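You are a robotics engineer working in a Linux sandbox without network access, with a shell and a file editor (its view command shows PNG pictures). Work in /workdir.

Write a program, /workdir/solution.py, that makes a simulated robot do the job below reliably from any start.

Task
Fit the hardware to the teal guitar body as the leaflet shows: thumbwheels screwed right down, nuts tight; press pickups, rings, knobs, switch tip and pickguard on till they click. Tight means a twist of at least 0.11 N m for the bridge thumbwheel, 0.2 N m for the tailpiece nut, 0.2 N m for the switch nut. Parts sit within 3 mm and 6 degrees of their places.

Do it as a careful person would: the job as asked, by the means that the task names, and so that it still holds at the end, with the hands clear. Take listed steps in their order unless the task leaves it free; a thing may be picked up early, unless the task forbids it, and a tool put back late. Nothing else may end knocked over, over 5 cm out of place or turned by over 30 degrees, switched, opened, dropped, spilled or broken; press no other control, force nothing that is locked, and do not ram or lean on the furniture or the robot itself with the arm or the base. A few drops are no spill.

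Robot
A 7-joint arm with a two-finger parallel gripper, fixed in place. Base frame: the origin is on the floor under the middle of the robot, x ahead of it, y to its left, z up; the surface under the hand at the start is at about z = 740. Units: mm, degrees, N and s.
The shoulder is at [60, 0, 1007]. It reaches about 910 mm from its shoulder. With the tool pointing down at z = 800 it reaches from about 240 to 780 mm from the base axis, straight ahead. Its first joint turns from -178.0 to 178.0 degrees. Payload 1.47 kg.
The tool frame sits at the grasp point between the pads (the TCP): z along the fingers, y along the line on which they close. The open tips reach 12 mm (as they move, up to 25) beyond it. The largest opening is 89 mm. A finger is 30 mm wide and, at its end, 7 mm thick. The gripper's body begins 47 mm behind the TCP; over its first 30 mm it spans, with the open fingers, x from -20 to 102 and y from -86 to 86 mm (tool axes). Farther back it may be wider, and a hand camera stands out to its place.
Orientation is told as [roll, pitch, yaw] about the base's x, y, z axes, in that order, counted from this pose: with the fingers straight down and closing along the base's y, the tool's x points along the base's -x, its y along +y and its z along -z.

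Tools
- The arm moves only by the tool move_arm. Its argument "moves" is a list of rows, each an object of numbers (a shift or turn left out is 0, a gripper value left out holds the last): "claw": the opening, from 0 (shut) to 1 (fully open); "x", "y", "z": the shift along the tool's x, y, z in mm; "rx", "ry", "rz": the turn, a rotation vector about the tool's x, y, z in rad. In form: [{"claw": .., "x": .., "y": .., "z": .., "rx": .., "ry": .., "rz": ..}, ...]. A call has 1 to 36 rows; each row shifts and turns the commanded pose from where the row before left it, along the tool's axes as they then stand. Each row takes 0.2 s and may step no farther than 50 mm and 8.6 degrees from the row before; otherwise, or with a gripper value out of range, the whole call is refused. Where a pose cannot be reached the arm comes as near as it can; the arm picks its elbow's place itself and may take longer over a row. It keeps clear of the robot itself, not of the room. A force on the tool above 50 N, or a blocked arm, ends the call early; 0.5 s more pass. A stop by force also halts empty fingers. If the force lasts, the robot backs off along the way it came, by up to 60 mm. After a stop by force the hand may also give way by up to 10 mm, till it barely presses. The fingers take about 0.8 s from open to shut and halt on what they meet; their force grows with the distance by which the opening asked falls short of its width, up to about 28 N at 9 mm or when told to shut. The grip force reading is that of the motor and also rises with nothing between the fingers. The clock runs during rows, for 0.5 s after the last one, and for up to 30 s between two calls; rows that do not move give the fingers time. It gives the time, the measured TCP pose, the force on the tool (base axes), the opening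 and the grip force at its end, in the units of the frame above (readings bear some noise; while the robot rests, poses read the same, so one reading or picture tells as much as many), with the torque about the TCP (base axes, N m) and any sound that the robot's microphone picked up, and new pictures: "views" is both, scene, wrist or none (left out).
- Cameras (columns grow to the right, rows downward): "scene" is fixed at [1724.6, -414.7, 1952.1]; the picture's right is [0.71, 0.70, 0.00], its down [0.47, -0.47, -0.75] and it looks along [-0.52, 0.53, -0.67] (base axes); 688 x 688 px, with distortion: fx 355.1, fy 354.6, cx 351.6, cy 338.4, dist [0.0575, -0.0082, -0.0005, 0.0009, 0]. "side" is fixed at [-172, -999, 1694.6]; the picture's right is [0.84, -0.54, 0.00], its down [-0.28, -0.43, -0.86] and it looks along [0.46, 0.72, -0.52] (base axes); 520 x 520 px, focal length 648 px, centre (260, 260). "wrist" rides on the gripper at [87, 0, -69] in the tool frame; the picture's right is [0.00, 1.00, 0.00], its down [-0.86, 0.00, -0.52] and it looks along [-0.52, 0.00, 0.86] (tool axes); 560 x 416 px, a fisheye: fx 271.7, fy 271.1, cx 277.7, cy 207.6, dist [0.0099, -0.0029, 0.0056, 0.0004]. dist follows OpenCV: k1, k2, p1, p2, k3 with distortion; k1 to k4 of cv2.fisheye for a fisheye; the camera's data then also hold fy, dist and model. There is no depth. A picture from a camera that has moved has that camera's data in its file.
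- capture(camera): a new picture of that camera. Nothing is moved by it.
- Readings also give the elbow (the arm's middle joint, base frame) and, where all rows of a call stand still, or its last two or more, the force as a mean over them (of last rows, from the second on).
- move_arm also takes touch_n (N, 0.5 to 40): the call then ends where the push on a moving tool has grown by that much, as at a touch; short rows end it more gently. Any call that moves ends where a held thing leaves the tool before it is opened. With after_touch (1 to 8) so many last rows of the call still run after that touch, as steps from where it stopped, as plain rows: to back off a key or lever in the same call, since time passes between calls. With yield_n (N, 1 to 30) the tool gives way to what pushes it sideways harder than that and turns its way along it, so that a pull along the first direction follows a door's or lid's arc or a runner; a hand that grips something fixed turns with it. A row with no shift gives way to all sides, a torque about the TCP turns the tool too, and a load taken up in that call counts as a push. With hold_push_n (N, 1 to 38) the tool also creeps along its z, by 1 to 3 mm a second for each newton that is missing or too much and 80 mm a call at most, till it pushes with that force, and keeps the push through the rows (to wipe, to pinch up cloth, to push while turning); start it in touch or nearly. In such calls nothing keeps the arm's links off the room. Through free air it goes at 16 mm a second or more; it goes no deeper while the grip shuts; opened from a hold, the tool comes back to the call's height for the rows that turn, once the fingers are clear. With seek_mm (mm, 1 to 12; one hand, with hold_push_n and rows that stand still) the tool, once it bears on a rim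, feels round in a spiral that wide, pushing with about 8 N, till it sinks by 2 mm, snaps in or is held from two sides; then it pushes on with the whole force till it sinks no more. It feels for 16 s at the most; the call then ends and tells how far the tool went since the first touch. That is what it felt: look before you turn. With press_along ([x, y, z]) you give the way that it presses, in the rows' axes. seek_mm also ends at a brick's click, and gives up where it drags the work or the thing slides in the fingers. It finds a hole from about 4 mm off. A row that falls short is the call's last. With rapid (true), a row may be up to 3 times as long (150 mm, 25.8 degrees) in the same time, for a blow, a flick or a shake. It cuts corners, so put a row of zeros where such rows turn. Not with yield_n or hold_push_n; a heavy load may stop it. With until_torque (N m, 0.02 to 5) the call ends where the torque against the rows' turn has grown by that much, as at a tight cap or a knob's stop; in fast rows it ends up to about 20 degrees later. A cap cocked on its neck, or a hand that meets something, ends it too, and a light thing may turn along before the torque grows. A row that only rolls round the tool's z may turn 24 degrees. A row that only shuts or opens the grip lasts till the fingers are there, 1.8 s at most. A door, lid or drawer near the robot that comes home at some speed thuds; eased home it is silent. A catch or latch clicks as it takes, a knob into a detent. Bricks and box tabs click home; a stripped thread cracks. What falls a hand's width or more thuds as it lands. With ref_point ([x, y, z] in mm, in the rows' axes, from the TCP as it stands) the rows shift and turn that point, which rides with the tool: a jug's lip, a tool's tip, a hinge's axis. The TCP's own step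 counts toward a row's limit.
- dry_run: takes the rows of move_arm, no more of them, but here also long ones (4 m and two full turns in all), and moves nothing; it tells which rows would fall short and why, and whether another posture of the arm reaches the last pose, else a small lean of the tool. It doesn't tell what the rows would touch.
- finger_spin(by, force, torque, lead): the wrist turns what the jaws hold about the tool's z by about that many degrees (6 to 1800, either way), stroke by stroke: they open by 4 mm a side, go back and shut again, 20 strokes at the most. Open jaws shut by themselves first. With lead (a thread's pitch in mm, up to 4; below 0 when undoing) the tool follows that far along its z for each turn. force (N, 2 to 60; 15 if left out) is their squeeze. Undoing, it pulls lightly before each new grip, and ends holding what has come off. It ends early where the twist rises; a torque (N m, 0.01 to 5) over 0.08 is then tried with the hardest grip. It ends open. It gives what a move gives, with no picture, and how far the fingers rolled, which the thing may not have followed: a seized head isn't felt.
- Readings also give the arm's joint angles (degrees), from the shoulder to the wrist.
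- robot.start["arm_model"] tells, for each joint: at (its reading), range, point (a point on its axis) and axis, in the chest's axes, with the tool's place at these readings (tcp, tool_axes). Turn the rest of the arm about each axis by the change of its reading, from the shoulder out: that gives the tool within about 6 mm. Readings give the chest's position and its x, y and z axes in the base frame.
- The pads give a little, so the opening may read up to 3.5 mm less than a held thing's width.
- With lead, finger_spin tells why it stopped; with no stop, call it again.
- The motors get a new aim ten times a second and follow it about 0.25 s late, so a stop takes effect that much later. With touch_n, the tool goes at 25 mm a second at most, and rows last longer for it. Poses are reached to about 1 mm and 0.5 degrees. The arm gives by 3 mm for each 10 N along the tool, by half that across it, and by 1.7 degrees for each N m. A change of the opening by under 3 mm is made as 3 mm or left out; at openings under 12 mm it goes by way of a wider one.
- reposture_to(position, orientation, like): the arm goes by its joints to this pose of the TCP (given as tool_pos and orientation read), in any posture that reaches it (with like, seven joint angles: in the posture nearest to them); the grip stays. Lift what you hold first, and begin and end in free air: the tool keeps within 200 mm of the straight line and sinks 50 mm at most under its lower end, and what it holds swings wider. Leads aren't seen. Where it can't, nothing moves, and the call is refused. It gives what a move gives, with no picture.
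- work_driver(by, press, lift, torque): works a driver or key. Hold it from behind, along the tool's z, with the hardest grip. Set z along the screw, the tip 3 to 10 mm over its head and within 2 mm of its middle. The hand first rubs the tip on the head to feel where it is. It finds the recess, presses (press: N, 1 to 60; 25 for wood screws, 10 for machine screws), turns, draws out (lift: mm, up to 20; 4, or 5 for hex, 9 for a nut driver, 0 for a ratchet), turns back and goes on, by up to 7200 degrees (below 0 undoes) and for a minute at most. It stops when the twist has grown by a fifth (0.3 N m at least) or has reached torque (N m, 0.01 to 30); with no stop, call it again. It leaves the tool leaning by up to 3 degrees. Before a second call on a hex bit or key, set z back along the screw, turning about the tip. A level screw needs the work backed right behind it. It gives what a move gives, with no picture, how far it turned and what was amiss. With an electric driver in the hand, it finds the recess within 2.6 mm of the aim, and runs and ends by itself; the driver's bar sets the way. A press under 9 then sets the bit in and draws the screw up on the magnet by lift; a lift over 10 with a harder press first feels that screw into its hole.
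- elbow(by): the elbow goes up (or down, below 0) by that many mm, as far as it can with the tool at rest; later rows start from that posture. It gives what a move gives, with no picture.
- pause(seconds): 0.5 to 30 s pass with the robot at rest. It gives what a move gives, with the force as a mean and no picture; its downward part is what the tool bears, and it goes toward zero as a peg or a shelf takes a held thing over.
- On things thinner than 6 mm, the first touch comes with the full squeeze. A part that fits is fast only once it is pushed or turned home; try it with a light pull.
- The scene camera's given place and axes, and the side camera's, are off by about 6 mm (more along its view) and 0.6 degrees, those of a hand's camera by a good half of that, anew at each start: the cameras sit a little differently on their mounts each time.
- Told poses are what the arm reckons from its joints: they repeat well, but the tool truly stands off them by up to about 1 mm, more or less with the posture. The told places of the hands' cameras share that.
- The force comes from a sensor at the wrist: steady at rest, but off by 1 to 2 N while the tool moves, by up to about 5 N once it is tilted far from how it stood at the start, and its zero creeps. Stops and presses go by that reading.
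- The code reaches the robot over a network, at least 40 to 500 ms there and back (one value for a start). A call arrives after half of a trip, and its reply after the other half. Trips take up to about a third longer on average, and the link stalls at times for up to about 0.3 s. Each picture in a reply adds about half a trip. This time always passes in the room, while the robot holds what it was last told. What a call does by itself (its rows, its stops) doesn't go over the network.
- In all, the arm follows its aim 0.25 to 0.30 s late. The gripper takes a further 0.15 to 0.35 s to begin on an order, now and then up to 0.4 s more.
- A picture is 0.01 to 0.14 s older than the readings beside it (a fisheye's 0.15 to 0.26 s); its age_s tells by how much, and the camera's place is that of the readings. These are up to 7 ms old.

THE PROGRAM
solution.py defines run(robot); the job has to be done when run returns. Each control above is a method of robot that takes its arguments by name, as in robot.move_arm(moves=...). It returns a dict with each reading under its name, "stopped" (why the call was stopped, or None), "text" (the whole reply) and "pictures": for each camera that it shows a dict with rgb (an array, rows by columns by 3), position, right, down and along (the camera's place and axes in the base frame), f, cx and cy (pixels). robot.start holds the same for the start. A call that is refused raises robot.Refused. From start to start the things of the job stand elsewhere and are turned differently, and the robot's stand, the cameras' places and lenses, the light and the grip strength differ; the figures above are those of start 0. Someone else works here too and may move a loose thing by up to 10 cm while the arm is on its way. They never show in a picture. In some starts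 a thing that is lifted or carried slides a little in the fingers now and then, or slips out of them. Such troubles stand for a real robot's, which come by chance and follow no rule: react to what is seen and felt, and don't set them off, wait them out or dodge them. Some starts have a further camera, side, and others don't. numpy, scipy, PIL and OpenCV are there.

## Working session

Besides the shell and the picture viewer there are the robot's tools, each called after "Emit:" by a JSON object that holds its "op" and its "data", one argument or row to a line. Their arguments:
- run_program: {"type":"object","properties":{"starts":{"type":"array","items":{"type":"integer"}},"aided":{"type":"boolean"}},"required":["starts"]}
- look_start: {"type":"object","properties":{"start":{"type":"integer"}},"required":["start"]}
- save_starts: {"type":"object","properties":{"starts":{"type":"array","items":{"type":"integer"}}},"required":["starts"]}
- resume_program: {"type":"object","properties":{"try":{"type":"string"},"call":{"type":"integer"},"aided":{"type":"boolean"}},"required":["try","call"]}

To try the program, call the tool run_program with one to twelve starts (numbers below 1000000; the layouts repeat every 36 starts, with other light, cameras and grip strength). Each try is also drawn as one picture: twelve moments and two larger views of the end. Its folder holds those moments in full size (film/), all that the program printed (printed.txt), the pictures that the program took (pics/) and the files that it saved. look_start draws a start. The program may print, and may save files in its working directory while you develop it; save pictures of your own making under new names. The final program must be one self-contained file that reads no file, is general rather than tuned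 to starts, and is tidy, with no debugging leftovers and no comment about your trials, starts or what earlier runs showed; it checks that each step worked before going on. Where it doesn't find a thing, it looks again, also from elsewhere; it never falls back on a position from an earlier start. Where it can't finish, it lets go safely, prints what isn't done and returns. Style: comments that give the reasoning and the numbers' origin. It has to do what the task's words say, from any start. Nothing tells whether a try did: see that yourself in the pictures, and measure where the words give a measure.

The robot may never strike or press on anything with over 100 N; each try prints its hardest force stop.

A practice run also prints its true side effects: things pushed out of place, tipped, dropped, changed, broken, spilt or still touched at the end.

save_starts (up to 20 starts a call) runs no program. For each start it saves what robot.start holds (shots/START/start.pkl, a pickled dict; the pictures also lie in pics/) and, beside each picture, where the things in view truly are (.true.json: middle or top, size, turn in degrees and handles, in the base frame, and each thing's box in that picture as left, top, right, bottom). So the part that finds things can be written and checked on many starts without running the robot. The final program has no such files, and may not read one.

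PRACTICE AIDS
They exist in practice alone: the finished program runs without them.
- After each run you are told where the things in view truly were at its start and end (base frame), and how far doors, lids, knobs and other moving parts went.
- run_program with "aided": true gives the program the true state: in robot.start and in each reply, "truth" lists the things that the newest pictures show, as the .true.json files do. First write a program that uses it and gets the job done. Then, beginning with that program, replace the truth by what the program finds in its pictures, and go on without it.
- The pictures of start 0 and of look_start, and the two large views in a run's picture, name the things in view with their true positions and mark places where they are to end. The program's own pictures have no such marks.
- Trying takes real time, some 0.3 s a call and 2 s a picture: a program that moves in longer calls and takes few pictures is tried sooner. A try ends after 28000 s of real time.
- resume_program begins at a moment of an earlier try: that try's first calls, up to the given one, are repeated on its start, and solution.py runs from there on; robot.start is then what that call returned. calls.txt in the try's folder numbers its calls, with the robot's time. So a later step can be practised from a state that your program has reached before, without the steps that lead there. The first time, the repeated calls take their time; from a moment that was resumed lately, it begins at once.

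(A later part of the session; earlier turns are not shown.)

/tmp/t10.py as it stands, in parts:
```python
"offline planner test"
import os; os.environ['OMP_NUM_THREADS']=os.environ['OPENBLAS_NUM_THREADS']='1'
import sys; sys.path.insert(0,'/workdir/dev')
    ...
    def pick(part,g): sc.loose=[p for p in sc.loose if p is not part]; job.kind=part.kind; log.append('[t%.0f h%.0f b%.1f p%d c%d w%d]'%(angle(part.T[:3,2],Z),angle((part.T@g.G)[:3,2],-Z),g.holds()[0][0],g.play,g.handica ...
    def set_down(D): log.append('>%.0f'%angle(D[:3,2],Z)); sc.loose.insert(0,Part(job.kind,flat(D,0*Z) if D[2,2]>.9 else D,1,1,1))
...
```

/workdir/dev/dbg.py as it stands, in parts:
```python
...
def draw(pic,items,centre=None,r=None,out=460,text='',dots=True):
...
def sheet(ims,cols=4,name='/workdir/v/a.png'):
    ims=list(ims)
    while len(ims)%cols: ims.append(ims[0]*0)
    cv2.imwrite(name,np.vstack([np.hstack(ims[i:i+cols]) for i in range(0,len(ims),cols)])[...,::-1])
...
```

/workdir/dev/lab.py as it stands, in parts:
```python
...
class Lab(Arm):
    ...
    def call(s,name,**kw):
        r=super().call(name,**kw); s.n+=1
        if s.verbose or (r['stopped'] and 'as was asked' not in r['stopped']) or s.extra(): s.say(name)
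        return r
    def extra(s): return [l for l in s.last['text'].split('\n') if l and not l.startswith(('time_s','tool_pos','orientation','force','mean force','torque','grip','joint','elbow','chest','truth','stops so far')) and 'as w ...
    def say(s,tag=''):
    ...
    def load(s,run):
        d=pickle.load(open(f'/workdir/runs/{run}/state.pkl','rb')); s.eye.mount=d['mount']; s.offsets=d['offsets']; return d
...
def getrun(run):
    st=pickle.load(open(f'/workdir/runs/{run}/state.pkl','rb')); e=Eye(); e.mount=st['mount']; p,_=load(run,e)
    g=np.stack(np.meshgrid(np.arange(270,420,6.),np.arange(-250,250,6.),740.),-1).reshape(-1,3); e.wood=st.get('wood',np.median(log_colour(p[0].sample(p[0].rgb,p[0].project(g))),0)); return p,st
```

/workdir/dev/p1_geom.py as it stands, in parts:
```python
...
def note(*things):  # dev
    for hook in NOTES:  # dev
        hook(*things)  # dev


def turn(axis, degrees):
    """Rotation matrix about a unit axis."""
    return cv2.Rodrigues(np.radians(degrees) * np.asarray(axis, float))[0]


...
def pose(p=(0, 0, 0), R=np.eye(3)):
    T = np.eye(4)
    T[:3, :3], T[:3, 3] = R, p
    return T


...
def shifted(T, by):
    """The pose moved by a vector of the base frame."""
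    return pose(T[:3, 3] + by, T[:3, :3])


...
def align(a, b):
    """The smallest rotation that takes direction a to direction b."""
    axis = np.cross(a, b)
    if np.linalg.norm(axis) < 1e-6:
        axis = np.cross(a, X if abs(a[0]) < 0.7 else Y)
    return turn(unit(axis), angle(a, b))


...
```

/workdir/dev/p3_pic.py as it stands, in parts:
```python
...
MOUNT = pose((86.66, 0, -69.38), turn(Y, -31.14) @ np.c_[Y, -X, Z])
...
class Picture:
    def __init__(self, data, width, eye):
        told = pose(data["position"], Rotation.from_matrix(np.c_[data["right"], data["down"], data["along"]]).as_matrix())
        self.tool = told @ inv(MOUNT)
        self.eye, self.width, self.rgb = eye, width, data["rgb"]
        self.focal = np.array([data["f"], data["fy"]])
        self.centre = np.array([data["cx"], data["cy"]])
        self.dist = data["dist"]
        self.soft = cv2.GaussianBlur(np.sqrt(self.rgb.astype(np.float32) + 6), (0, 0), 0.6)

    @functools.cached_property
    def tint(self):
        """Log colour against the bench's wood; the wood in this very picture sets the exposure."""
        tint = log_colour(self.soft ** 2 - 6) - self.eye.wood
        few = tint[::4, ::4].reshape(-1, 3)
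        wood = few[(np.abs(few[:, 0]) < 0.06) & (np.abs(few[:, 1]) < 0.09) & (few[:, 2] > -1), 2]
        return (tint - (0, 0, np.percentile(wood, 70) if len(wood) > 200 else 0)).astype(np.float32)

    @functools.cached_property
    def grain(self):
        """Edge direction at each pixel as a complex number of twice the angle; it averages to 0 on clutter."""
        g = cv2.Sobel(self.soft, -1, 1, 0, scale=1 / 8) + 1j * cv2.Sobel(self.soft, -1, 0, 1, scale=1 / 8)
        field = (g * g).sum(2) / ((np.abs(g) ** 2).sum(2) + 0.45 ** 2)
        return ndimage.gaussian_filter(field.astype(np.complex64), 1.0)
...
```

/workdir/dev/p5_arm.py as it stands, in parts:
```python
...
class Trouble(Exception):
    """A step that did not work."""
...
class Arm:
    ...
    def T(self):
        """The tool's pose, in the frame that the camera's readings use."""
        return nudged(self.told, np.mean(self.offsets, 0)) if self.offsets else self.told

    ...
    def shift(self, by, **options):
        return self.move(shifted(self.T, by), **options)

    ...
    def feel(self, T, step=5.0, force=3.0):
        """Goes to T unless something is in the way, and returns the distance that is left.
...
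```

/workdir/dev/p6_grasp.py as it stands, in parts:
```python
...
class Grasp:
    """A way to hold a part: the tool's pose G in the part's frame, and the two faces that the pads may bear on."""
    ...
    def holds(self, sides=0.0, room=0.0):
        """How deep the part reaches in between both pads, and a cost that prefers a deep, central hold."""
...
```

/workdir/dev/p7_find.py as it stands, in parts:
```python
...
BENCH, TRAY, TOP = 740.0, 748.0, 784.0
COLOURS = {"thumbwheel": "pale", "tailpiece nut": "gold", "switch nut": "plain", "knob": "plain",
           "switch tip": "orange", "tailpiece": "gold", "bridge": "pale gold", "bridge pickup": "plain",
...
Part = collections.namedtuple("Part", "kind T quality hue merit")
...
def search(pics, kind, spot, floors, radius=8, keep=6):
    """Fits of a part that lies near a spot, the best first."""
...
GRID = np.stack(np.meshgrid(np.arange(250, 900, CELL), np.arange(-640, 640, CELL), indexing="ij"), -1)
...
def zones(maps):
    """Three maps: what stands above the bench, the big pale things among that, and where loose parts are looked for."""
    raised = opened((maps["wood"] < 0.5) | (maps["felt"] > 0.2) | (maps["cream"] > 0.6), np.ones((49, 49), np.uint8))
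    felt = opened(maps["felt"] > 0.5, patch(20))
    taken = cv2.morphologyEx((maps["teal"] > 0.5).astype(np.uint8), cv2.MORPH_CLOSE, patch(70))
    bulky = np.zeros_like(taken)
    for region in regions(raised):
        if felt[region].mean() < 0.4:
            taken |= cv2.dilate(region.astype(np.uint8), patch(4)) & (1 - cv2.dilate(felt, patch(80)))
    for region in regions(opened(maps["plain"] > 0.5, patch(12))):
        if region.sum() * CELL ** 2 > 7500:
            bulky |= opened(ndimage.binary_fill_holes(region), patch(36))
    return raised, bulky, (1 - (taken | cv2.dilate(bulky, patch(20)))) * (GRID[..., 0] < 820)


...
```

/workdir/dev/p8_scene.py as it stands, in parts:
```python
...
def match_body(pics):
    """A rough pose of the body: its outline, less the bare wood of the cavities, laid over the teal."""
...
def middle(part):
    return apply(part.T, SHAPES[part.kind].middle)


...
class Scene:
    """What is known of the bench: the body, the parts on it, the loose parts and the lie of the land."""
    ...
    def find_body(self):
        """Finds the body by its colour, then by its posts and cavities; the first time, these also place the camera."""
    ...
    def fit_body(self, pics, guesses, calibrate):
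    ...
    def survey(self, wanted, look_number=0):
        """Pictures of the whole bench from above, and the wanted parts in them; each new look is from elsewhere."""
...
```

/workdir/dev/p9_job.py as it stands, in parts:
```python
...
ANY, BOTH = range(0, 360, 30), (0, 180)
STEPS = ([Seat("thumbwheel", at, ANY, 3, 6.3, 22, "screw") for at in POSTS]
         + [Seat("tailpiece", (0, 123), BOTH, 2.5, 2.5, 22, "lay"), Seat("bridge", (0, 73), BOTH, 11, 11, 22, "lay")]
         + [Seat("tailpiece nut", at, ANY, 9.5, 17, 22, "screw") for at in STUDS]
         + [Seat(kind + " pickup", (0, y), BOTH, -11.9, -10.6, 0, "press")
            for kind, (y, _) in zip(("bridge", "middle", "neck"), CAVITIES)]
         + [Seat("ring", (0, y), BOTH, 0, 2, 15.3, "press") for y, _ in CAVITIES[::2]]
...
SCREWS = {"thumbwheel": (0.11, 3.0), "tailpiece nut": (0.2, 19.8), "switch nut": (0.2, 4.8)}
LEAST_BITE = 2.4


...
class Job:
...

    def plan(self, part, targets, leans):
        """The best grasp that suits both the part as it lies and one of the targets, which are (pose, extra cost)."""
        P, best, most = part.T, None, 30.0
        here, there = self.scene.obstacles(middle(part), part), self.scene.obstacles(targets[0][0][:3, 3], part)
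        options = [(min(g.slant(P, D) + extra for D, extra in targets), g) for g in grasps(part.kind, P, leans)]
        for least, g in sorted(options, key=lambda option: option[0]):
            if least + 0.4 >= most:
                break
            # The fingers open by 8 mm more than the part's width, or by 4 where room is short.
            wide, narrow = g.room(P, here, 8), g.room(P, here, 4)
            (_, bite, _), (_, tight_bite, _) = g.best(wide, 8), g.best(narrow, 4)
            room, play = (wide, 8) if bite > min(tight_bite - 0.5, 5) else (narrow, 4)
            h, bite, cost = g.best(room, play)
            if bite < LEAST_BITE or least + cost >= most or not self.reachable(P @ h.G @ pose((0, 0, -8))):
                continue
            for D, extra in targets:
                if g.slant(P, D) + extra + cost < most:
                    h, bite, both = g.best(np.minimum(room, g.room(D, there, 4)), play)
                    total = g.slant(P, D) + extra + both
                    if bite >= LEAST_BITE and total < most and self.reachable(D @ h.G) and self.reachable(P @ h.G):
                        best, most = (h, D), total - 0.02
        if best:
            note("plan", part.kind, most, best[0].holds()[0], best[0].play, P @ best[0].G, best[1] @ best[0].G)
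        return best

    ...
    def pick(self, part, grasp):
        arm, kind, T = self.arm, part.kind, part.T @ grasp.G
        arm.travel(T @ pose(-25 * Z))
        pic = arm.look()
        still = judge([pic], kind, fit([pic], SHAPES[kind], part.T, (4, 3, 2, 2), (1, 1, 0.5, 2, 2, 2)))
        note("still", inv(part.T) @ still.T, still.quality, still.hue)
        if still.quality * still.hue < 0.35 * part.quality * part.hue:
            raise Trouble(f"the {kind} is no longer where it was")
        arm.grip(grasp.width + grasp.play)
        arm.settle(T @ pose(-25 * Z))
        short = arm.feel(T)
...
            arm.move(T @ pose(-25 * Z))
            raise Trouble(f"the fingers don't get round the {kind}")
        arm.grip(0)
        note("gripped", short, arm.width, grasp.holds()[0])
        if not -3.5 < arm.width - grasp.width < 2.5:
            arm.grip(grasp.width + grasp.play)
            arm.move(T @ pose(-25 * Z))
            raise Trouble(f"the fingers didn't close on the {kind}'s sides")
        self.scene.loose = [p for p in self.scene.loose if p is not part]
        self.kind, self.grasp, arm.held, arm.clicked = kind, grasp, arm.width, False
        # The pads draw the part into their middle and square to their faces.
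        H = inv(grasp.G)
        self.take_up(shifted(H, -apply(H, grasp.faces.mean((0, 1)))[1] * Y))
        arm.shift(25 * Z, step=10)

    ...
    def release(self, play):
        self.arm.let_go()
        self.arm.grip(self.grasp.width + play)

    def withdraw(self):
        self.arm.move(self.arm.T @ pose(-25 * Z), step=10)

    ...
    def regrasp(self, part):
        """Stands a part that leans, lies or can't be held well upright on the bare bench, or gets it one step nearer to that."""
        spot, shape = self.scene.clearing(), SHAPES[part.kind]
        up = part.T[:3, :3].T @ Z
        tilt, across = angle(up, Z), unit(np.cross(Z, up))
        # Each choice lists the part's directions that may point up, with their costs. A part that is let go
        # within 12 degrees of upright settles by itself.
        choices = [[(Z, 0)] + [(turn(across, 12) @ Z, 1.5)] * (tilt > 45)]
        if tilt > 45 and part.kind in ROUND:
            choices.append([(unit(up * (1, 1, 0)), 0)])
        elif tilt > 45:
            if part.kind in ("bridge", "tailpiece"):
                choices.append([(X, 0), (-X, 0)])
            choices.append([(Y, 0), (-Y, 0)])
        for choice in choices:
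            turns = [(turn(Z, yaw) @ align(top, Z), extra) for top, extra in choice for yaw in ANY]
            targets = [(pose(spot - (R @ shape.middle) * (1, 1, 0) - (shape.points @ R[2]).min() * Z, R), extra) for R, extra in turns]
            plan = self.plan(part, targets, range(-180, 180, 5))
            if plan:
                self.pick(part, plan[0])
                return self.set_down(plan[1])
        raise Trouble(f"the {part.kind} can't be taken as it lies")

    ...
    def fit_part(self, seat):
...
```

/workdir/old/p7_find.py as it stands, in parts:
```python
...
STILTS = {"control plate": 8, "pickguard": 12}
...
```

```bash
cd /workdir; python - <<'E'
s=open('/workdir/dev/p9_job.py').read()
s=s.replace("LEAST_BITE = 2.4\n","")
s=s.replace("def plan(self, part, targets, leans):","def plan(self, part, targets, leans, least_bite=2.8):").replace("if bite < LEAST_BITE or","if bite < least_bite or").replace("if bite >= LEAST_BITE and","if bite >= least_bite and")
old=s[s.index("        for choice in choices:\n"):s.index('''        raise Trouble(f"the {part.kind} can't be taken as it lies")''')]
new='''        # Merely moving the part is no gain if it lies in the open already.
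        moves_only = [any(top @ up > 0.97 for top, _ in choice) and tilt > 45 and np.linalg.norm(middle(part) - spot) < 70 for choice in choices]
        for least_bite, (choice, idle) in itertools.product((2.8, 1.4), zip(choices, moves_only)):
            turns = [(turn(Z, yaw) @ align(top, Z), extra) for top, extra in choice for yaw in ANY]
            targets = [(pose(spot - (R @ shape.middle) * (1, 1, 0) - (shape.points @ R[2]).min() * Z, R), extra) for R, extra in turns]
            plan = not (idle and least_bite > 2) and self.plan(part, targets, range(-180, 180, 5), least_bite)
            if plan:
                self.pick(part, plan[0])
                return self.set_down(plan[1])
'''
s=s.replace(old,new)
s=s.replace('''        short = arm.feel(T)
        grasp = Grasp(inv(part.T) @ arm.T, grasp.width, grasp.faces, play=grasp.play)
        if short > 1.5 and grasp.holds()[0] < LEAST_BITE:
''','''        short = arm.feel(T)
        if grasp.holds()[0] < 4.5 and short < 1.5 and kind not in STILTS:
            # A shallow hold needs the last millimetre: the tips go down till they touch.
            arm.feel(shifted(T, -2 * Z), step=1, force=2)
            arm.shift(0.3 * Z)
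        grasp = Grasp(inv(part.T) @ arm.T, grasp.width, grasp.faces, play=grasp.play)
        if short > 1.5 and grasp.holds()[0] < 1.4:
''')
open('/workdir/dev/p9_job.py','w').write(s)

s=open('/workdir/dev/p7_find.py').read()
s=s.replace("* (GRID[..., 0] < 820)","* (GRID[..., 0] < 820) * (np.linalg.norm(GRID, axis=2) < 910)")
open('/workdir/dev/p7_find.py','w').write(s)

s=open('/workdir/dev/p3_pic.py').read()
s=s.replace('''        self.soft = cv2.GaussianBlur(np.sqrt(self.rgb.astype(np.float32) + 6), (0, 0), 0.6)
''','''
    @functools.cached_property
    def soft(self):
        """The picture with its grain evened out: the root makes the noise alike in dark and bright parts."""
        return cv2.GaussianBlur(np.sqrt(self.rgb.astype(np.float32) + 6), (0, 0), 0.6)
''')
open('/workdir/dev/p3_pic.py','w').write(s)
E
cat > dev/harness.py <<'E'
"development harness: logs notes and calls"
import os; os.environ['OMP_NUM_THREADS']=os.environ['OPENBLAS_NUM_THREADS']='1'
import sys, time, pickle, traceback, fcntl, resource
from p9_job import *
import p8_scene
cv2.setNumThreads(1)
np.set_printoptions(precision=2,suppress=True,linewidth=250)
def show(T): return np.r_[T[:3,3],Rotation.from_matrix(T[:3,:3]).as_euler('xyz',degrees=True)]
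def fmt(t):
    if isinstance(t,np.ndarray) and t.shape==(4,4): return '('+' '.join('%.1f'%v for v in show(t))+')'
    if isinstance(t,np.ndarray): return '['+' '.join('%.1f'%v for v in t.ravel())+']'
    if isinstance(t,(float,np.floating)): return '%.2f'%t
    return str(t)
class Tap:
    "counts and logs the robot's calls"
    def __init__(s,robot,log): s.r=robot; s.start=robot.start; s.Refused=robot.Refused; s.n=0; s.t=0; s.log=log; s.last=robot.start; s.truth=robot.start.get('truth')
    def __getattr__(s,name):
        def f(**kw):
            try: r=getattr(s.r,name)(**kw)
            except s.Refused as e: print(f'#{s.n} {name} REFUSED {e}',file=s.log); raise
            s.n+=1; s.t=r.get('time_s',s.t)
            if name=='capture': s.truth=r.get('truth'); return r
            s.last=r
            extra=[l for l in r['text'].split('\n') if l and not l.startswith(('time_s','tool_pos','orientation','force','mean force','torque','grip','joint','elbow','chest','truth','stops so far')) and 'as was asked' not in l and 'shut on nothing' not in l]
            if extra: print(f"#{s.n} t{s.t:.0f} {name} p={fmt(np.array(r['tool_pos']))} F={fmt(np.array(r['force']))} w={r['grip_width']}",' | '.join(extra)[:260].replace('; the commanded pose is now the measured one',''),file=s.log)
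            return r
        return f
def begin(robot):
    log=open('log.txt','w',buffering=1); tap=Tap(robot,log); t0=time.time()
    NOTES.append(lambda *a: print(f'#{tap.n} t{tap.t:.0f}',*map(fmt,a),file=log))
    ident=p8_scene.identify; mos=p8_scene.mosaic; held=[]
    return tap,log
def state(job):
    sc=job.scene
    return dict(mount=job.arm.eye.mount,wood=job.arm.eye.wood,offsets=job.arm.offsets[-20:],B=sc.B,fitted=list(sc.fitted),loose=[tuple(p) for p in sc.loose],land=sc.land.astype('float16'),tall=job.arm.tall)
def save(job,tap): pickle.dump(state(job),open(f'state{tap.n:04d}.pkl','wb'))
def restore(job,path):
    d=pickle.load(open(path,'rb')); sc=job.scene; a=job.arm
    a.eye.mount,a.eye.wood,a.offsets,sc.B,sc.fitted,sc.land,a.tall=d['mount'],d['wood'],d['offsets'],d['B'],d['fitted'],d['land'].astype(float),d['tall']; sc.loose=[Part(*p) for p in d['loose']]
def start_number(): return int(os.getcwd().split('start')[-1].split('_')[0])
E
cat > solution.py <<'E'
import sys; sys.path.insert(0,'/workdir/dev')
from harness import *
SUB={0:[11,12,16],1:[2,4],5:[3,7,9],7:[13,14,15,17],3:[11,17,12],9:[3,8,10,16]}
def run(robot):
    tap,log=begin(robot); job=Job(tap); S=start_number(); t0=time.time()
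    try:
        job.scene.find_body(); job.scene.survey(collections.Counter(s.kind for s in STEPS)); save(job,tap)
        note('real',time.time()-t0,'cpu',time.process_time(),'MB',resource.getrusage(0).ru_maxrss//1024)
        for k in SUB[S%36]:
            note('=====',STEPS[k].kind)
            try: job.fit_part(STEPS[k])
            except Trouble as e:
                note('TROUBLE',e)
                if job.arm.held: job.release(4)
                job.withdraw()
            note('truth',[(t['centre'],t['yaw'],t['tilt']) for t in tap.truth or [] if STEPS[k].kind.split()[-1] in t['name'] and t['centre'][2]>775]); save(job,tap)
    except Exception: traceback.print_exc(file=log)
    note('real',time.time()-t0,'cpu',time.process_time())
E
cat > /tmp/t12.py <<'E'
import sys; sys.path.insert(0,'/workdir/dev')
from harness import *
from lab import getrun
import glob,time
for r in sorted(glob.glob('/workdir/runs/015_*'))[:12:2]:
    pics,st=getrun(os.path.basename(r)); t=time.time(); e=pics[0].eye; m=e.mount; e.mount=MOUNT
    a=match_body(pics[:1]); b=match_body(pics[1:5]); t=time.time()-t
    class A: eye=e
    sc=Scene(A); ok=sc.fit_body(pics[1:5],[a,b],True)
    print(fmt(inv(st['B'])@a),fmt(inv(st['B'])@b),ok,fmt(inv(st['B'])@sc.B),fmt(inv(m)@e.mount),'%.1f'%t)
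E
python /tmp/t12.py; timeout 300 python /tmp/t10.py 369 | grep -i "bridge \["
```

```text
(-3.7 -7.2 0.0 -0.3 -0.4 0.7) (-1.8 0.8 -0.0 -0.3 -0.4 0.7) True (-0.0 -0.0 0.0 -0.0 -0.0 -0.0) (0.0 -0.0 -0.0 -0.0 -0.0 0.0) 2.9
(-7.1 -1.6 -0.1 -0.3 -0.4 0.3) (0.9 -1.5 0.0 -0.3 -0.4 0.3) True (0.0 -0.0 0.0 -0.0 0.0 -0.0) (0.0 0.0 -0.0 0.0 -0.0 0.0) 2.8
(0.7 -2.3 -0.0 -0.1 -0.2 0.2) (0.7 -0.3 -0.0 -0.1 -0.2 0.2) True (0.0 0.0 0.0 -0.0 0.0 0.0) (-0.0 -0.0 -0.0 -0.0 0.0 -0.0) 3.0
(-8.1 -1.9 -0.0 -0.2 -0.1 0.4) (-0.1 -1.8 -0.0 -0.2 -0.1 0.4) True (-0.0 -0.0 0.0 0.0 -0.0 -0.0) (0.0 -0.0 -0.0 -0.0 -0.0 0.0) 3.1
(-4.6 -7.3 -0.0 -0.1 -0.2 0.3) (-0.7 0.7 -0.0 -0.1 -0.2 0.3) True (0.0 0.0 0.0 0.0 -0.0 0.0) (-0.0 -0.0 0.0 0.0 0.0 -0.0) 2.9
(-6.7 -0.0 -0.0 -0.1 -0.2 1.7) (-0.7 -0.2 0.0 -0.1 -0.2 -1.3) True (-0.0 -0.0 0.0 -0.0 -0.0 -0.0) (-0.0 -0.0 -0.0 -0.0 -0.0 0.0) 2.9
   bridge [691. 379. 746.] FAIL Trouble("the bridge can't be taken as it lies") 0.9s
```

```bash
cd /workdir; cat > /tmp/m3.py <<'E'
import sys; sys.path.insert(0,'/workdir/dev')
from lab import *
from p7_find import *
ims=[]
for run,name in (('015_start369','guitar bridge'),('015_start361','tailpiece'),('015_start365','guitar bridge')):
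    pics,st=getrun(run); P=[p for p in pics if isinstance(p.tag,tuple) and p.tag[0]==name]; c=np.array(P[0].tag[1]); print(c,[t for t in st['things'] if t['name']==name])
    kind=name.replace('guitar ',''); b=search(P,kind,c,np.array([740,744,748.]),10)[0]; print(show(b.T),b.quality,b.hue)
    ims+=[draw(p,[(SHAPES[kind],b.T)],r=130,dots=False,out=430) for p in P]
sheet(ims,3)
E
python /tmp/m3.py
```

```text
[691. 377. 747.] [{'name': 'guitar bridge', 'centre': [691.0, 377.0, 747.0], 'size': [14.0, 88.0, 14.0], 'yaw': -92.0, 'tilt': 0, 'foot_top_z': [740.0, 754.0]}]
[690.46 378.81 740.53   2.29   0.17  -2.71] 0.7727341268003 0.7768266201019287
[617. 156. 754.] [{'name': 'tailpiece', 'centre': [617.0, 156.0, 754.0], 'size': [20.0, 104.0, 16.0], 'yaw': 79.0, 'tilt': 18, 'foot_top_z': [740.0, 767.0]}]
[617.01 157.96 746.32  17.78   3.42 -10.71] 0.5941919229643773 0.7869730591773987
[652. 196. 747.] [{'name': 'guitar bridge', 'centre': [652.0, 196.0, 747.0], 'size': [14.0, 88.0, 14.0], 'yaw': 85.0, 'tilt': 90, 'foot_top_z': [740.0, 754.0]}]
[651.39 204.67 746.95  90.81  -0.08  -0.37] 0.6789762574043694 0.8809400200843811
```

View /workdir/v/a.png

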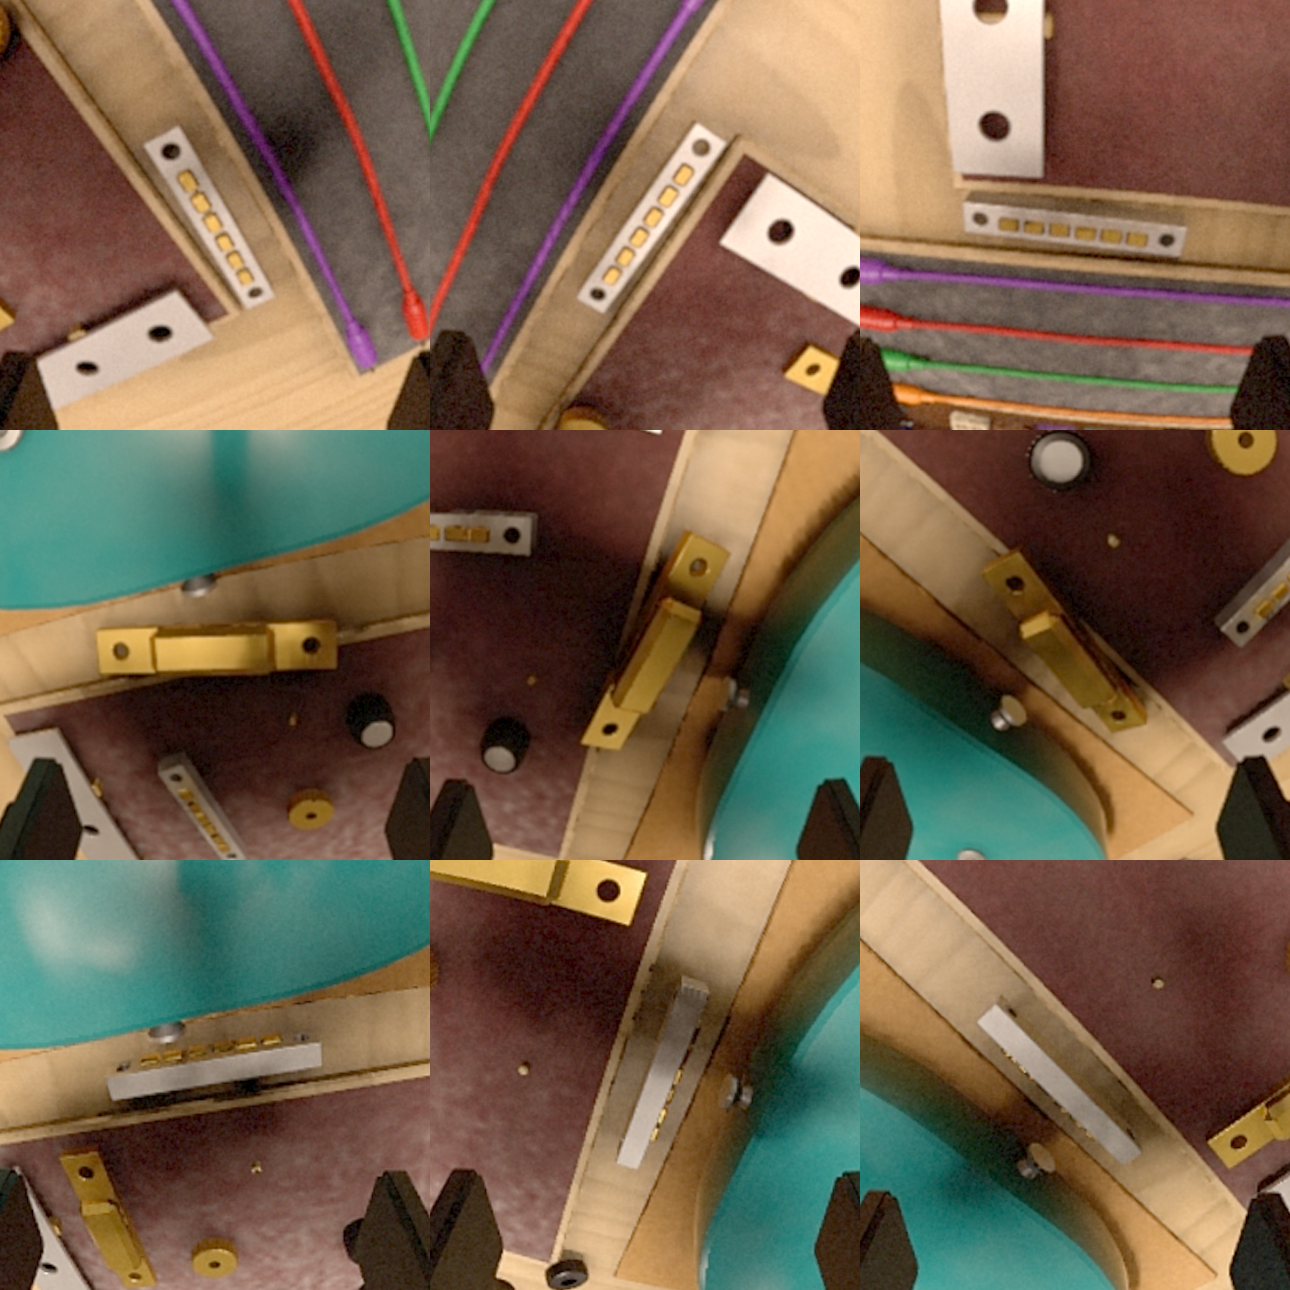

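```bash
cd /workdir; sed -i 's/itertools.product((2.8, 1.4), zip/itertools.product((2.8, 1.8, 0.8), zip/; s/if short > 1.5 and grasp.holds()\[0\] < 1.4:/if short > 1.5 and grasp.holds()[0] < 0.8:/; s/not (idle and least_bite > 2)/not (idle and least_bite > 1)/' dev/p9_job.py; timeout 300 python /tmp/t10.py 369 | grep -i "bridge \["
```

```text
   bridge [691. 379. 746.] [t0 h5 b1.3 p8 c0 w14] >0 [t0 h0 b10.0 p8 c0 w14] z 11 1.4s
```

Emit:
{"op": "run_program", "data": {
  "starts": [396,397,401,403,399,405],
  "aided": true
}}

```text
start 396: the program ran to its end; ended at 469 s after 200 calls; force stops 0; side effects: none; picture: runs/016_start396/film.png
truly, at the start (base frame, mm): guitar body middle [608.0, 37.0, 777.0], turned -90.0 degrees; guitar bridge middle [633.0, 405.0, 755.0], turned 0.0 degrees; tailpiece middle [670.0, 330.0, 756.0], turned 0.0 degrees; control plate middle [718.0, 365.0, 757.0], turned -90.0 degrees; bridge thumbwheel middle [485.0, 427.0, 752.0], turned -90.0 degrees; bridge thumbwheel middle [485.0, 365.0, 752.0], turned -90.0 degrees; tailpiece nut middle [635.0, 477.0, 746.0], turned 2.0 degrees; tailpiece nut middle [599.0, 350.0, 754.0], turned -89.0 degrees; neck pickup middle [339.0, -305.0, 753.0], turned 146.0 degrees; middle pickup middle [497.0, -235.0, 757.0], turned 82.0 degrees; bridge pickup middle [512.0, -315.0, 761.0], turned -90.0 degrees; pickup ring middle [612.0, -280.0, 752.0], turned -90.0 degrees; pickup ring middle [612.0, -370.0, 752.0], turned -90.0 degrees; switch nut middle [485.0, 303.0, 752.0], turned -90.0 degrees; switch tip middle [625.0, 308.0, 754.0], turned -104.0 degrees; dome knob middle [324.0, 440.0, 749.0], turned -4.0 degrees
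truly, at the end (base frame, mm): guitar body middle [608.0, 36.0, 777.0], turned -90.0 degrees; guitar bridge middle [633.0, 405.0, 755.0], turned 0.0 degrees; tailpiece middle [670.0, 330.0, 756.0], turned 0.0 degrees; control plate middle [718.0, 365.0, 757.0], turned -90.0 degrees; bridge thumbwheel middle [485.0, 427.0, 752.0], turned -90.0 degrees; bridge thumbwheel middle [485.0, 365.0, 752.0], turned -90.0 degrees; tailpiece nut middle [635.0, 477.0, 746.0], turned 2.0 degrees; tailpiece nut middle [599.0, 350.0, 754.0], turned -89.0 degrees; neck pickup middle [339.0, -305.0, 753.0], turned 146.0 degrees; middle pickup middle [497.0, -235.0, 757.0], turned 82.0 degrees; bridge pickup middle [512.0, -315.0, 761.0], turned -90.0 degrees; pickup ring middle [612.0, -280.0, 752.0], turned -90.0 degrees; pickup ring middle [612.0, -370.0, 752.0], turned -90.0 degrees; switch nut middle [518.0, 25.0, 791.0], turned 117.0 degrees; switch tip middle [518.0, 25.0, 811.0], turned 65.0 degrees; dome knob middle [324.0, 440.0, 749.0], turned -4.0 degrees

start 397: the program ran to its end; ended at 338 s after 112 calls; force stops 0; side effects: none; picture: runs/016_start397/film.png
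truly, at the start (base frame, mm): guitar body middle [609.0, -77.0, 777.0], turned -90.0 degrees; guitar bridge middle [648.0, 257.0, 755.0], turned -171.0 degrees; tailpiece middle [617.0, 156.0, 754.0], turned 79.0 degrees; control plate middle [718.0, 265.0, 757.0], turned -90.0 degrees; bridge thumbwheel middle [524.0, 372.0, 749.0], turned 9.0 degrees; bridge thumbwheel middle [485.0, 265.0, 752.0], turned -90.0 degrees; tailpiece nut middle [611.0, 353.0, 754.0], turned 158.0 degrees; tailpiece nut middle [591.0, 265.0, 754.0], turned -90.0 degrees; neck pickup middle [443.0, -521.0, 758.0], turned -5.0 degrees; middle pickup middle [516.0, -309.0, 756.0], turned 90.0 degrees; bridge pickup middle [431.0, -340.0, 757.0], turned 22.0 degrees; pickup ring middle [612.0, -380.0, 752.0], turned -90.0 degrees; pickup ring middle [598.0, -467.0, 752.0], turned 8.0 degrees; switch nut middle [441.0, 141.0, 744.0], turned 155.0 degrees; switch tip middle [674.0, 326.0, 754.0], turned 58.0 degrees; dome knob middle [427.0, 367.0, 749.0], turned -60.0 degrees
truly, at the end (base frame, mm): guitar body middle [609.0, -77.0, 777.0], turned -90.0 degrees; guitar bridge middle [648.0, 257.0, 755.0], turned -171.0 degrees; tailpiece middle [617.0, 156.0, 754.0], turned 79.0 degrees; control plate middle [718.0, 265.0, 757.0], turned -90.0 degrees; bridge thumbwheel middle [524.0, 372.0, 749.0], turned 9.0 degrees; bridge thumbwheel middle [485.0, 265.0, 752.0], turned -90.0 degrees; tailpiece nut middle [611.0, 353.0, 754.0], turned 158.0 degrees; tailpiece nut middle [573.0, 49.0, 800.0], turned -146.0 degrees; neck pickup middle [443.0, -521.0, 758.0], turned -4.0 degrees; middle pickup middle [516.0, -309.0, 755.0], turned 90.0 degrees; bridge pickup middle [431.0, -340.0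, 757.0], turned 22.0 degrees; pickup ring middle [612.0, -380.0, 752.0], turned -90.0 degrees; pickup ring middle [598.0, -467.0, 752.0], turned 8.0 degrees; switch nut middle [441.0, 141.0, 744.0], turned 155.0 degrees; switch tip middle [674.0, 326.0, 754.0], turned 58.0 degrees; dome knob middle [427.0, 367.0, 749.0], turned -60.0 degrees

start 401: the program ran to its end; ended at 541 s after 311 calls; force stops 0; side effects: none; picture: runs/016_start401/film.png
truly, at the start (base frame, mm): guitar body middle [659.0, -27.0, 777.0], turned -90.0 degrees; guitar bridge middle [652.0, 196.0, 747.0], turned 85.0 degrees; tailpiece middle [720.0, 280.0, 756.0], turned 0.0 degrees; control plate middle [768.0, 315.0, 757.0], turned -90.0 degrees; bridge thumbwheel middle [535.0, 377.0, 752.0], turned -90.0 degrees; bridge thumbwheel middle [535.0, 315.0, 752.0], turned -90.0 degrees; tailpiece nut middle [641.0, 377.0, 754.0], turned -90.0 degrees; tailpiece nut middle [671.0, 309.0, 754.0], turned -70.0 degrees; neck pickup middle [564.0, -408.0, 761.0], turned 8.0 degrees; middle pickup middle [492.0, -280.0, 754.0], turned 180.0 degrees; bridge pickup middle [472.0, -345.0, 753.0], turned -82.0 degrees; pickup ring middle [654.0, -304.0, 752.0], turned 24.0 degrees; pickup ring middle [662.0, -420.0, 752.0], turned -90.0 degrees; switch nut middle [509.0, 208.0, 749.0], turned 152.0 degrees; switch tip middle [713.0, 401.0, 754.0], turned 60.0 degrees; dome knob middle [576.0, 379.0, 757.0], turned -11.0 degrees
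truly, at the end (base frame, mm): guitar body middle [659.0, -27.0, 777.0], turned -90.0 degrees; guitar bridge middle [652.0, 196.0, 747.0], turned 85.0 degrees; tailpiece middle [720.0, 280.0, 756.0], turned 0.0 degrees; control plate middle [768.0, 315.0, 757.0], turned -90.0 degrees; bridge thumbwheel middle [535.0, 377.0, 752.0], turned -90.0 degrees; bridge thumbwheel middle [535.0, 315.0, 752.0], turned -90.0 degrees; tailpiece nut middle [641.0, 377.0, 754.0], turned -90.0 degrees; tailpiece nut middle [671.0, 309.0, 754.0], turned -70.0 degrees; neck pickup middle [564.0, -408.0, 761.0], turned 8.0 degrees; middle pickup middle [664.0, -56.0, 786.0], turned 90.0 degrees; bridge pickup middle [472.0, -345.0, 753.0], turned -82.0 degrees; pickup ring middle [665.0, 6.0, 788.0], turned 90.0 degrees; pickup ring middle [662.0, -420.0, 752.0], turned -90.0 degrees; switch nut middle [509.0, 208.0, 749.0], turned 152.0 degrees; switch tip middle [713.0, 401.0, 754.0], turned 60.0 degrees; dome knob middle [576.0, 379.0, 757.0], turned -11.0 degrees

start 403: the program ran to its end; ended at 529 s after 319 calls; force stops 0; side effects: none; picture: runs/016_start403/film.png
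truly, at the start (base frame, mm): guitar body middle [659.0, -77.0, 777.0], turned -90.0 degrees; guitar bridge middle [683.0, 305.0, 755.0], turned 0.0 degrees; tailpiece middle [720.0, 230.0, 756.0], turned 0.0 degrees; control plate middle [768.0, 265.0, 757.0], turned -90.0 degrees; bridge thumbwheel middle [535.0, 327.0, 752.0], turned -90.0 degrees; bridge thumbwheel middle [546.0, 247.0, 752.0], turned -43.0 degrees; tailpiece nut middle [718.0, 377.0, 752.0], turned -1.0 degrees; tailpiece nut middle [641.0, 265.0, 754.0], turned -90.0 degrees; neck pickup middle [526.0, -491.0, 761.0], turned 95.0 degrees; middle pickup middle [471.0, -408.0, 749.0], turned 80.0 degrees; bridge pickup middle [473.0, -309.0, 753.0], turned 16.0 degrees; pickup ring middle [657.0, -350.0, 752.0], turned 109.0 degrees; pickup ring middle [662.0, -470.0, 752.0], turned -90.0 degrees; switch nut middle [506.0, 203.0, 751.0], turned 105.0 degrees; switch tip middle [682.0, 224.0, 754.0], turned 179.0 degrees; dome knob middle [606.0, 378.0, 751.0], turned 1.0 degrees
truly, at the end (base frame, mm): guitar body middle [659.0, -77.0, 777.0], turned -90.0 degrees; guitar bridge middle [683.0, 305.0, 755.0], turned 0.0 degrees; tailpiece middle [720.0, 230.0, 756.0], turned 0.0 degrees; control plate middle [768.0, 265.0, 757.0], turned -90.0 degrees; bridge thumbwheel middle [535.0, 327.0, 752.0], turned -90.0 degrees; bridge thumbwheel middle [546.0, 247.0, 752.0], turned -43.0 degrees; tailpiece nut middle [718.0, 377.0, 752.0], turned -1.0 degrees; tailpiece nut middle [641.0, 265.0, 754.0], turned -90.0 degrees; neck pickup middle [526.0, -491.0, 761.0], turned 95.0 degrees; middle pickup middle [471.0, -408.0, 749.0], turned 80.0 degrees; bridge pickup middle [473.0, -309.0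, 753.0], turned 16.0 degrees; pickup ring middle [657.0, -350.0, 752.0], turned 109.0 degrees; pickup ring middle [662.0, -470.0, 752.0], turned -90.0 degrees; switch nut middle [506.0, 203.0, 750.0], turned 105.0 degrees; switch tip middle [682.0, 224.0, 754.0], turned 179.0 degrees; dome knob middle [570.0, 3.0, 800.0], turned 28.0 degrees

start 399: the program ran to its end; ended at 284 s after 177 calls; force stops 0; side effects: none; picture: runs/016_start399/film.png
truly, at the start (base frame, mm): guitar body middle [659.0, 23.0, 777.0], turned -90.0 degrees; guitar bridge middle [683.0, 405.0, 755.0], turned 0.0 degrees; tailpiece middle [720.0, 330.0, 756.0], turned 0.0 degrees; control plate middle [768.0, 365.0, 757.0], turned -90.0 degrees; bridge thumbwheel middle [535.0, 427.0, 752.0], turned -90.0 degrees; bridge thumbwheel middle [528.0, 342.0, 752.0], turned -122.0 degrees; tailpiece nut middle [641.0, 427.0, 754.0], turned -90.0 degrees; tailpiece nut middle [660.0, 278.0, 754.0], turned -41.0 degrees; neck pickup middle [431.0, -400.0, 753.0], turned 45.0 degrees; middle pickup middle [477.0, -294.0, 749.0], turned 33.0 degrees; bridge pickup middle [562.0, -315.0, 761.0], turned -90.0 degrees; pickup ring middle [665.0, -238.0, 752.0], turned -128.0 degrees; pickup ring middle [662.0, -370.0, 752.0], turned -90.0 degrees; switch nut middle [520.0, 247.0, 744.0], turned -151.0 degrees; switch tip middle [643.0, 322.0, 754.0], turned -90.0 degrees; dome knob middle [575.0, 450.0, 757.0], turned 56.0 degrees
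truly, at the end (base frame, mm): guitar body middle [659.0, 23.0, 777.0], turned -90.0 degrees; guitar bridge middle [683.0, 405.0, 755.0], turned 0.0 degrees; tailpiece middle [720.0, 330.0, 756.0], turned 0.0 degrees; control plate middle [570.0, 75.0, 785.0], turned -90.0 degrees; bridge thumbwheel middle [535.0, 427.0, 752.0], turned -90.0 degrees; bridge thumbwheel middle [528.0, 342.0, 752.0], turned -122.0 degrees; tailpiece nut middle [641.0, 427.0, 754.0], turned -90.0 degrees; tailpiece nut middle [660.0, 278.0, 754.0], turned -41.0 degrees; neck pickup middle [431.0, -400.0, 753.0], turned 45.0 degrees; middle pickup middle [477.0, -294.0, 749.0], turned 33.0 degrees; bridge pickup middle [562.0, -315.0, 761.0], turned -90.0 degrees; pickup ring middle [665.0, -238.0, 752.0], turned -128.0 degrees; pickup ring middle [662.0, -370.0, 752.0], turned -90.0 degrees; switch nut middle [521.0, 247.0, 744.0], turned -151.0 degrees; switch tip middle [643.0, 322.0, 754.0], turned -89.0 degrees; dome knob middle [575.0, 450.0, 757.0], turned 56.0 degrees

start 405: the program ran to its end; ended at 618 s after 386 calls; force stops 0; side effects: none; picture: runs/016_start405/film.png
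truly, at the start (base frame, mm): guitar body middle [609.0, -77.0, 777.0], turned -90.0 degrees; guitar bridge middle [691.0, 377.0, 747.0], turned -92.0 degrees; tailpiece middle [670.0, 230.0, 756.0], turned 0.0 degrees; control plate middle [718.0, 265.0, 757.0], turned -90.0 degrees; bridge thumbwheel middle [499.0, 363.0, 752.0], turned 36.0 degrees; bridge thumbwheel middle [485.0, 265.0, 752.0], turned -90.0 degrees; tailpiece nut middle [582.0, 348.0, 754.0], turned 81.0 degrees; tailpiece nut middle [606.0, 221.0, 754.0], turned 121.0 degrees; neck pickup middle [394.0, -400.0, 753.0], turned 88.0 degrees; middle pickup middle [422.0, -326.0, 749.0], turned -157.0 degrees; bridge pickup middle [507.0, -340.0, 761.0], turned -92.0 degrees; pickup ring middle [612.0, -380.0, 752.0], turned -90.0 degrees; pickup ring middle [612.0, -470.0, 752.0], turned -90.0 degrees; switch nut middle [501.0, 184.0, 752.0], turned 84.0 degrees; switch tip middle [637.0, 180.0, 754.0], turned 75.0 degrees; dome knob middle [350.0, 309.0, 749.0], turned 84.0 degrees
truly, at the end (base frame, mm): guitar body middle [609.0, -77.0, 777.0], turned -90.0 degrees; guitar bridge middle [613.0, -2.0, 794.0], turned 90.0 degrees; tailpiece middle [670.0, 230.0, 756.0], turned 0.0 degrees; control plate middle [718.0, 265.0, 757.0], turned -90.0 degrees; bridge thumbwheel middle [499.0, 363.0, 752.0], turned 36.0 degrees; bridge thumbwheel middle [485.0, 265.0, 752.0], turned -90.0 degrees; tailpiece nut middle [582.0, 348.0, 754.0], turned 81.0 degrees; tailpiece nut middle [606.0, 221.0, 754.0], turned 121.0 degrees; neck pickup middle [614.0, -163.0, 786.0], turned 90.0 degrees; middle pickup middle [422.0, -326.0, 749.0], turned -157.0 degrees; bridge pickup middle [507.0, -340.0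, 761.0], turned -92.0 degrees; pickup ring middle [614.0, -163.0, 790.0], turned -90.0 degrees; pickup ring middle [612.0, -470.0, 752.0], turned -90.0 degrees; switch nut middle [501.0, 184.0, 752.0], turned 84.0 degrees; switch tip middle [520.0, -89.0, 811.0], turned 72.0 degrees; dome knob middle [350.0, 309.0, 749.0], turned 84.0 degrees
```

```bash
cd /workdir; for s in 396 397; do echo == $s; cut -c1-330 runs/016_start$s/log.txt; done
```

```text
== 396
#17 t20 body (612.3 39.0 784.0 0.2 0.3 -0.8) 0.74 (85.4 -0.0 -76.3 -31.4 0.2 90.0)
#59 t75 follow (-0.3 -0.2 -0.0 0.0 0.0 0.1) 0.69
#59 t75 survey [('control plate', [717.0, 364.0, 758.0], np.float64(0.78)), ('ring', [612.0, -280.0, 753.0], np.float64(0.67)), ('ring', [611.0, -370.0, 753.0], np.float64(0.68)), ('pickguard', [701.0, -329.0, 761.0], np.float64(0.8)), ('neck pickup', [339.0, -304.0, 754.0], np.float64(0.62)), ('tailpiece', [669.0, 329.0, 756.0]
#59 t75 real 193.76 cpu 53.61 MB 276
#59 t75 ===== control plate
#66 t113 close control plate (717.7 364.4 756.1 2.0 -0.1 89.5) 0.76 0.95
#66 t113 plan control plate 2.66 [5.1] 8 (717.7 361.4 780.2 -180.0 -15.0 89.5) (518.8 85.9 812.8 -179.6 -15.2 89.2)
#70 t123 TROUBLE the hand met something on its way down
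#71 t125 truth []
#71 t125 ===== switch nut
#80 t138 close switch nut (484.6 302.4 748.5 1.0 -1.7 152.3) 0.57 0.94
#80 t138 plan switch nut 0.73 [8.3] 8 (484.8 302.5 774.0 180.0 -0.0 -117.6) (518.1 24.8 819.0 -179.6 -0.2 89.3)
#85 t145 still (-0.0 0.0 -0.2 1.5 0.2 0.0) 0.45 1.00
#91 t156 gripped 0.36 26.00 [8.1]
#97 t166 hand (0.1 0.1 -0.2 0.2 0.0 0.0) 0.47 (0.1 -1.5 -2.0 0.6 -0.0 -0.0) 0.54
#97 t166 follow (0.6 -0.1 0.0 -0.0 -0.0 0.1) 0.68
#103 t176 touch (-94.1 -14.9 8.9 0.2 -0.1 -0.3) [-2.4 -0.0 4.3]
#106 t245 finger_spin p=[518.0 25.4 811.4] F=[-0.2 -0.3 0.2] w=38.5 fingers rolled: 1150.0 | strokes: 7
#107 t308 finger_spin p=[518.3 25.3 810.0] F=[-0.4 -0.4 0.6] w=38.5 fingers rolled: 900.0 | strokes: 6
#108 t333 finger_spin p=[518.4 25.3 809.0] F=[-0.4 -0.5 0.5] w=38.5 fingers rolled: 107.0 | strokes: 3 | stopped: the twist at the wrist rose to the torque asked for
#118 t346 follow (-0.4 -0.3 -0.0 -0.0 0.0 -0.3) 0.74
#118 t346 inspect switch nut (0.3 0.0 -0.7 -0.2 -1.9 -0.2) 0.57 1.00
#118 t346 truth [([518.0, 25.0, 791.0], 117.0, 0)]
#118 t346 ===== switch tip
#125 t354 close switch tip (634.7 304.4 754.8 88.3 -4.5 -104.5) 0.70 0.91
#125 t354 plan switch tip 5.52 [3.9] 8 (611.2 310.5 777.6 180.0 -48.3 -14.7) (351.4 18.4 770.2 180.0 28.0 85.5)
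#130 t364 still (-0.1 -0.1 0.6 0.5 -0.2 -0.1) 0.70 0.82
#138 t377 gripped 0.51 12.00 [4.9]
#140 reposture_to REFUSED it found no way there; nothing moved
#145 t390 hand (0.0 -0.2 0.2 0.0 0.0 0.0) 0.44 (-0.4 -5.2 -0.0 0.3 0.0 0.0) 0.72
#158 t408 close switch tip (349.6 6.9 740.0 -0.4 -0.9 2.0) 0.54 0.93
#158 t408 plan switch tip 0.42 [14.9] 8 (349.5 6.9 766.1 180.0 0.0 92.0) (518.3 24.6 830.7 -179.7 -0.1 89.2)
#163 t419 still (0.7 -0.2 0.1 -0.4 0.3 0.0) 0.61 0.72
#169 t429 gripped 0.82 12.00 [14.4]
#175 t437 hand (0.0 -0.5 0.1 0.0 0.0 -0.0) 0.49 (0.0 0.5 1.5 -1.1 0.0 -0.0) 0.51
#175 t437 follow (0.2 0.4 0.0 -0.0 -0.0 0.3) 0.73
#182 t446 touch (-94.1 -15.0 23.7 -0.0 0.1 -0.3) [-1.3 -0.5 -0.3]
#183 t447 push [0.2 0.0 -1.1] [-2.8 -0.9 3.5]
#184 t448 push [0.1 -0.3 -1.8] [-2.4 -0.3 4.6]
#185 t450 push [0.0 -0.1 -2.7] [-3.4 -0.4 6.4]
#186 t451 push [0.1 -0.1 -3.4] [-1.9 -0.8 7.4]
#187 t452 push [-0.1 0.1 -5.2] [-1.6 -0.9 7.1]
#188 t454 move_arm p=[518.2 25.1 827.5] F=[-2.8 -1.3 6.8] w=12.0 heard: snap
#188 t454 push [0.0 0.0 -7.3] [-1.6 -0.8 7.0]
#199 t469 follow (-0.2 -0.3 -0.0 -0.0 -0.0 -0.2) 0.76
#199 t469 inspect switch tip (0.3 0.2 -2.7 1.5 -2.0 0.2) 0.54 0.79
#199 t469 truth [([518.0, 25.0, 811.0], 65.0, 0)]
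#199 t469 real 698.86 cpu 60.33
== 397
#10 t12 body (614.1 -73.9 784.0 0.2 0.3 -0.3) 0.75 (88.2 -0.1 -71.2 -31.4 0.3 90.0)
#52 t66 follow (-0.1 -0.1 0.0 0.0 0.0 -0.0) 0.72
#52 t66 survey [('control plate', [718.0, 265.0, 758.0], np.float64(0.82)), ('ring', [612.0, -379.0, 753.0], np.float64(0.68)), ('pickguard', [701.0, -428.0, 762.0], np.float64(0.79)), ('ring', [598.0, -466.0, 753.0], np.float64(0.64)), ('neck pickup', [442.0, -520.0, 758.0], np.float64(0.61)), ('bridge pickup', [432.0, -339.0, 
#52 t66 real 195.10 cpu 52.32 MB 277
#52 t66 ===== tailpiece
#59 t103 close tailpiece (617.6 159.1 746.1 -17.7 -3.3 169.4) 0.61 0.81
#59 t103 plan tailpiece 5.21 [2.3] 4 (570.0 158.7 777.5 -162.3 -1.5 -12.1) (391.9 24.2 770.2 -180.0 -5.0 -150.0)
#64 t115 TROUBLE the hand met something on its way down
#65 t116 truth []
#65 t116 ===== tailpiece nut
#73 t126 close tailpiece nut (591.4 265.6 747.6 0.8 -1.2 54.8) 0.71 0.87
#73 t126 plan tailpiece nut 0.55 [10.5] 8 (591.4 265.4 775.1 -180.0 0.0 144.8) (573.9 49.1 829.1 -179.7 -0.2 89.7)
#78 t133 still (0.1 0.0 -0.1 -0.7 0.0 0.0) 0.73 0.84
#84 t143 gripped 0.38 24.40 [10.7]
#90 t150 hand (0.2 -0.0 -0.1 0.1 0.0 -0.0) 0.62 (0.2 0.5 0.2 4.5 0.0 0.0) 0.65
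#90 t150 follow (-0.3 0.0 0.0 0.0 -0.0 -0.2) 0.63
#95 t157 touch (-40.9 123.2 16.8 0.2 0.1 -0.2) [0.1 -0.1 -0.5]
#101 t228 finger_spin p=[574.2 48.7 826.3] F=[0.5 -0.1 0.2] w=37.6 fingers rolled: 1180.0 | strokes: 7
#102 t291 finger_spin p=[573.2 48.3 825.4] F=[0.2 -0.1 0.1] w=37.6 fingers rolled: 900.0 | strokes: 6
#103 t325 finger_spin p=[572.6 48.4 826.0] F=[0.0 0.0 0.4] w=37.6 fingers rolled: 172.0 | strokes: 4 | stopped: the twist at the wrist rose to the torque asked for
#112 t338 follow (-0.2 0.2 -0.1 -0.0 -0.0 0.1) 0.75
#112 t338 inspect tailpiece nut (-0.5 0.0 -0.4 0.7 5.4 0.1) 0.66 0.88
#112 t338 truth [([573.0, 49.0, 800.0], -146.0, 0)]
#112 t338 real 585.75 cpu 56.61
```

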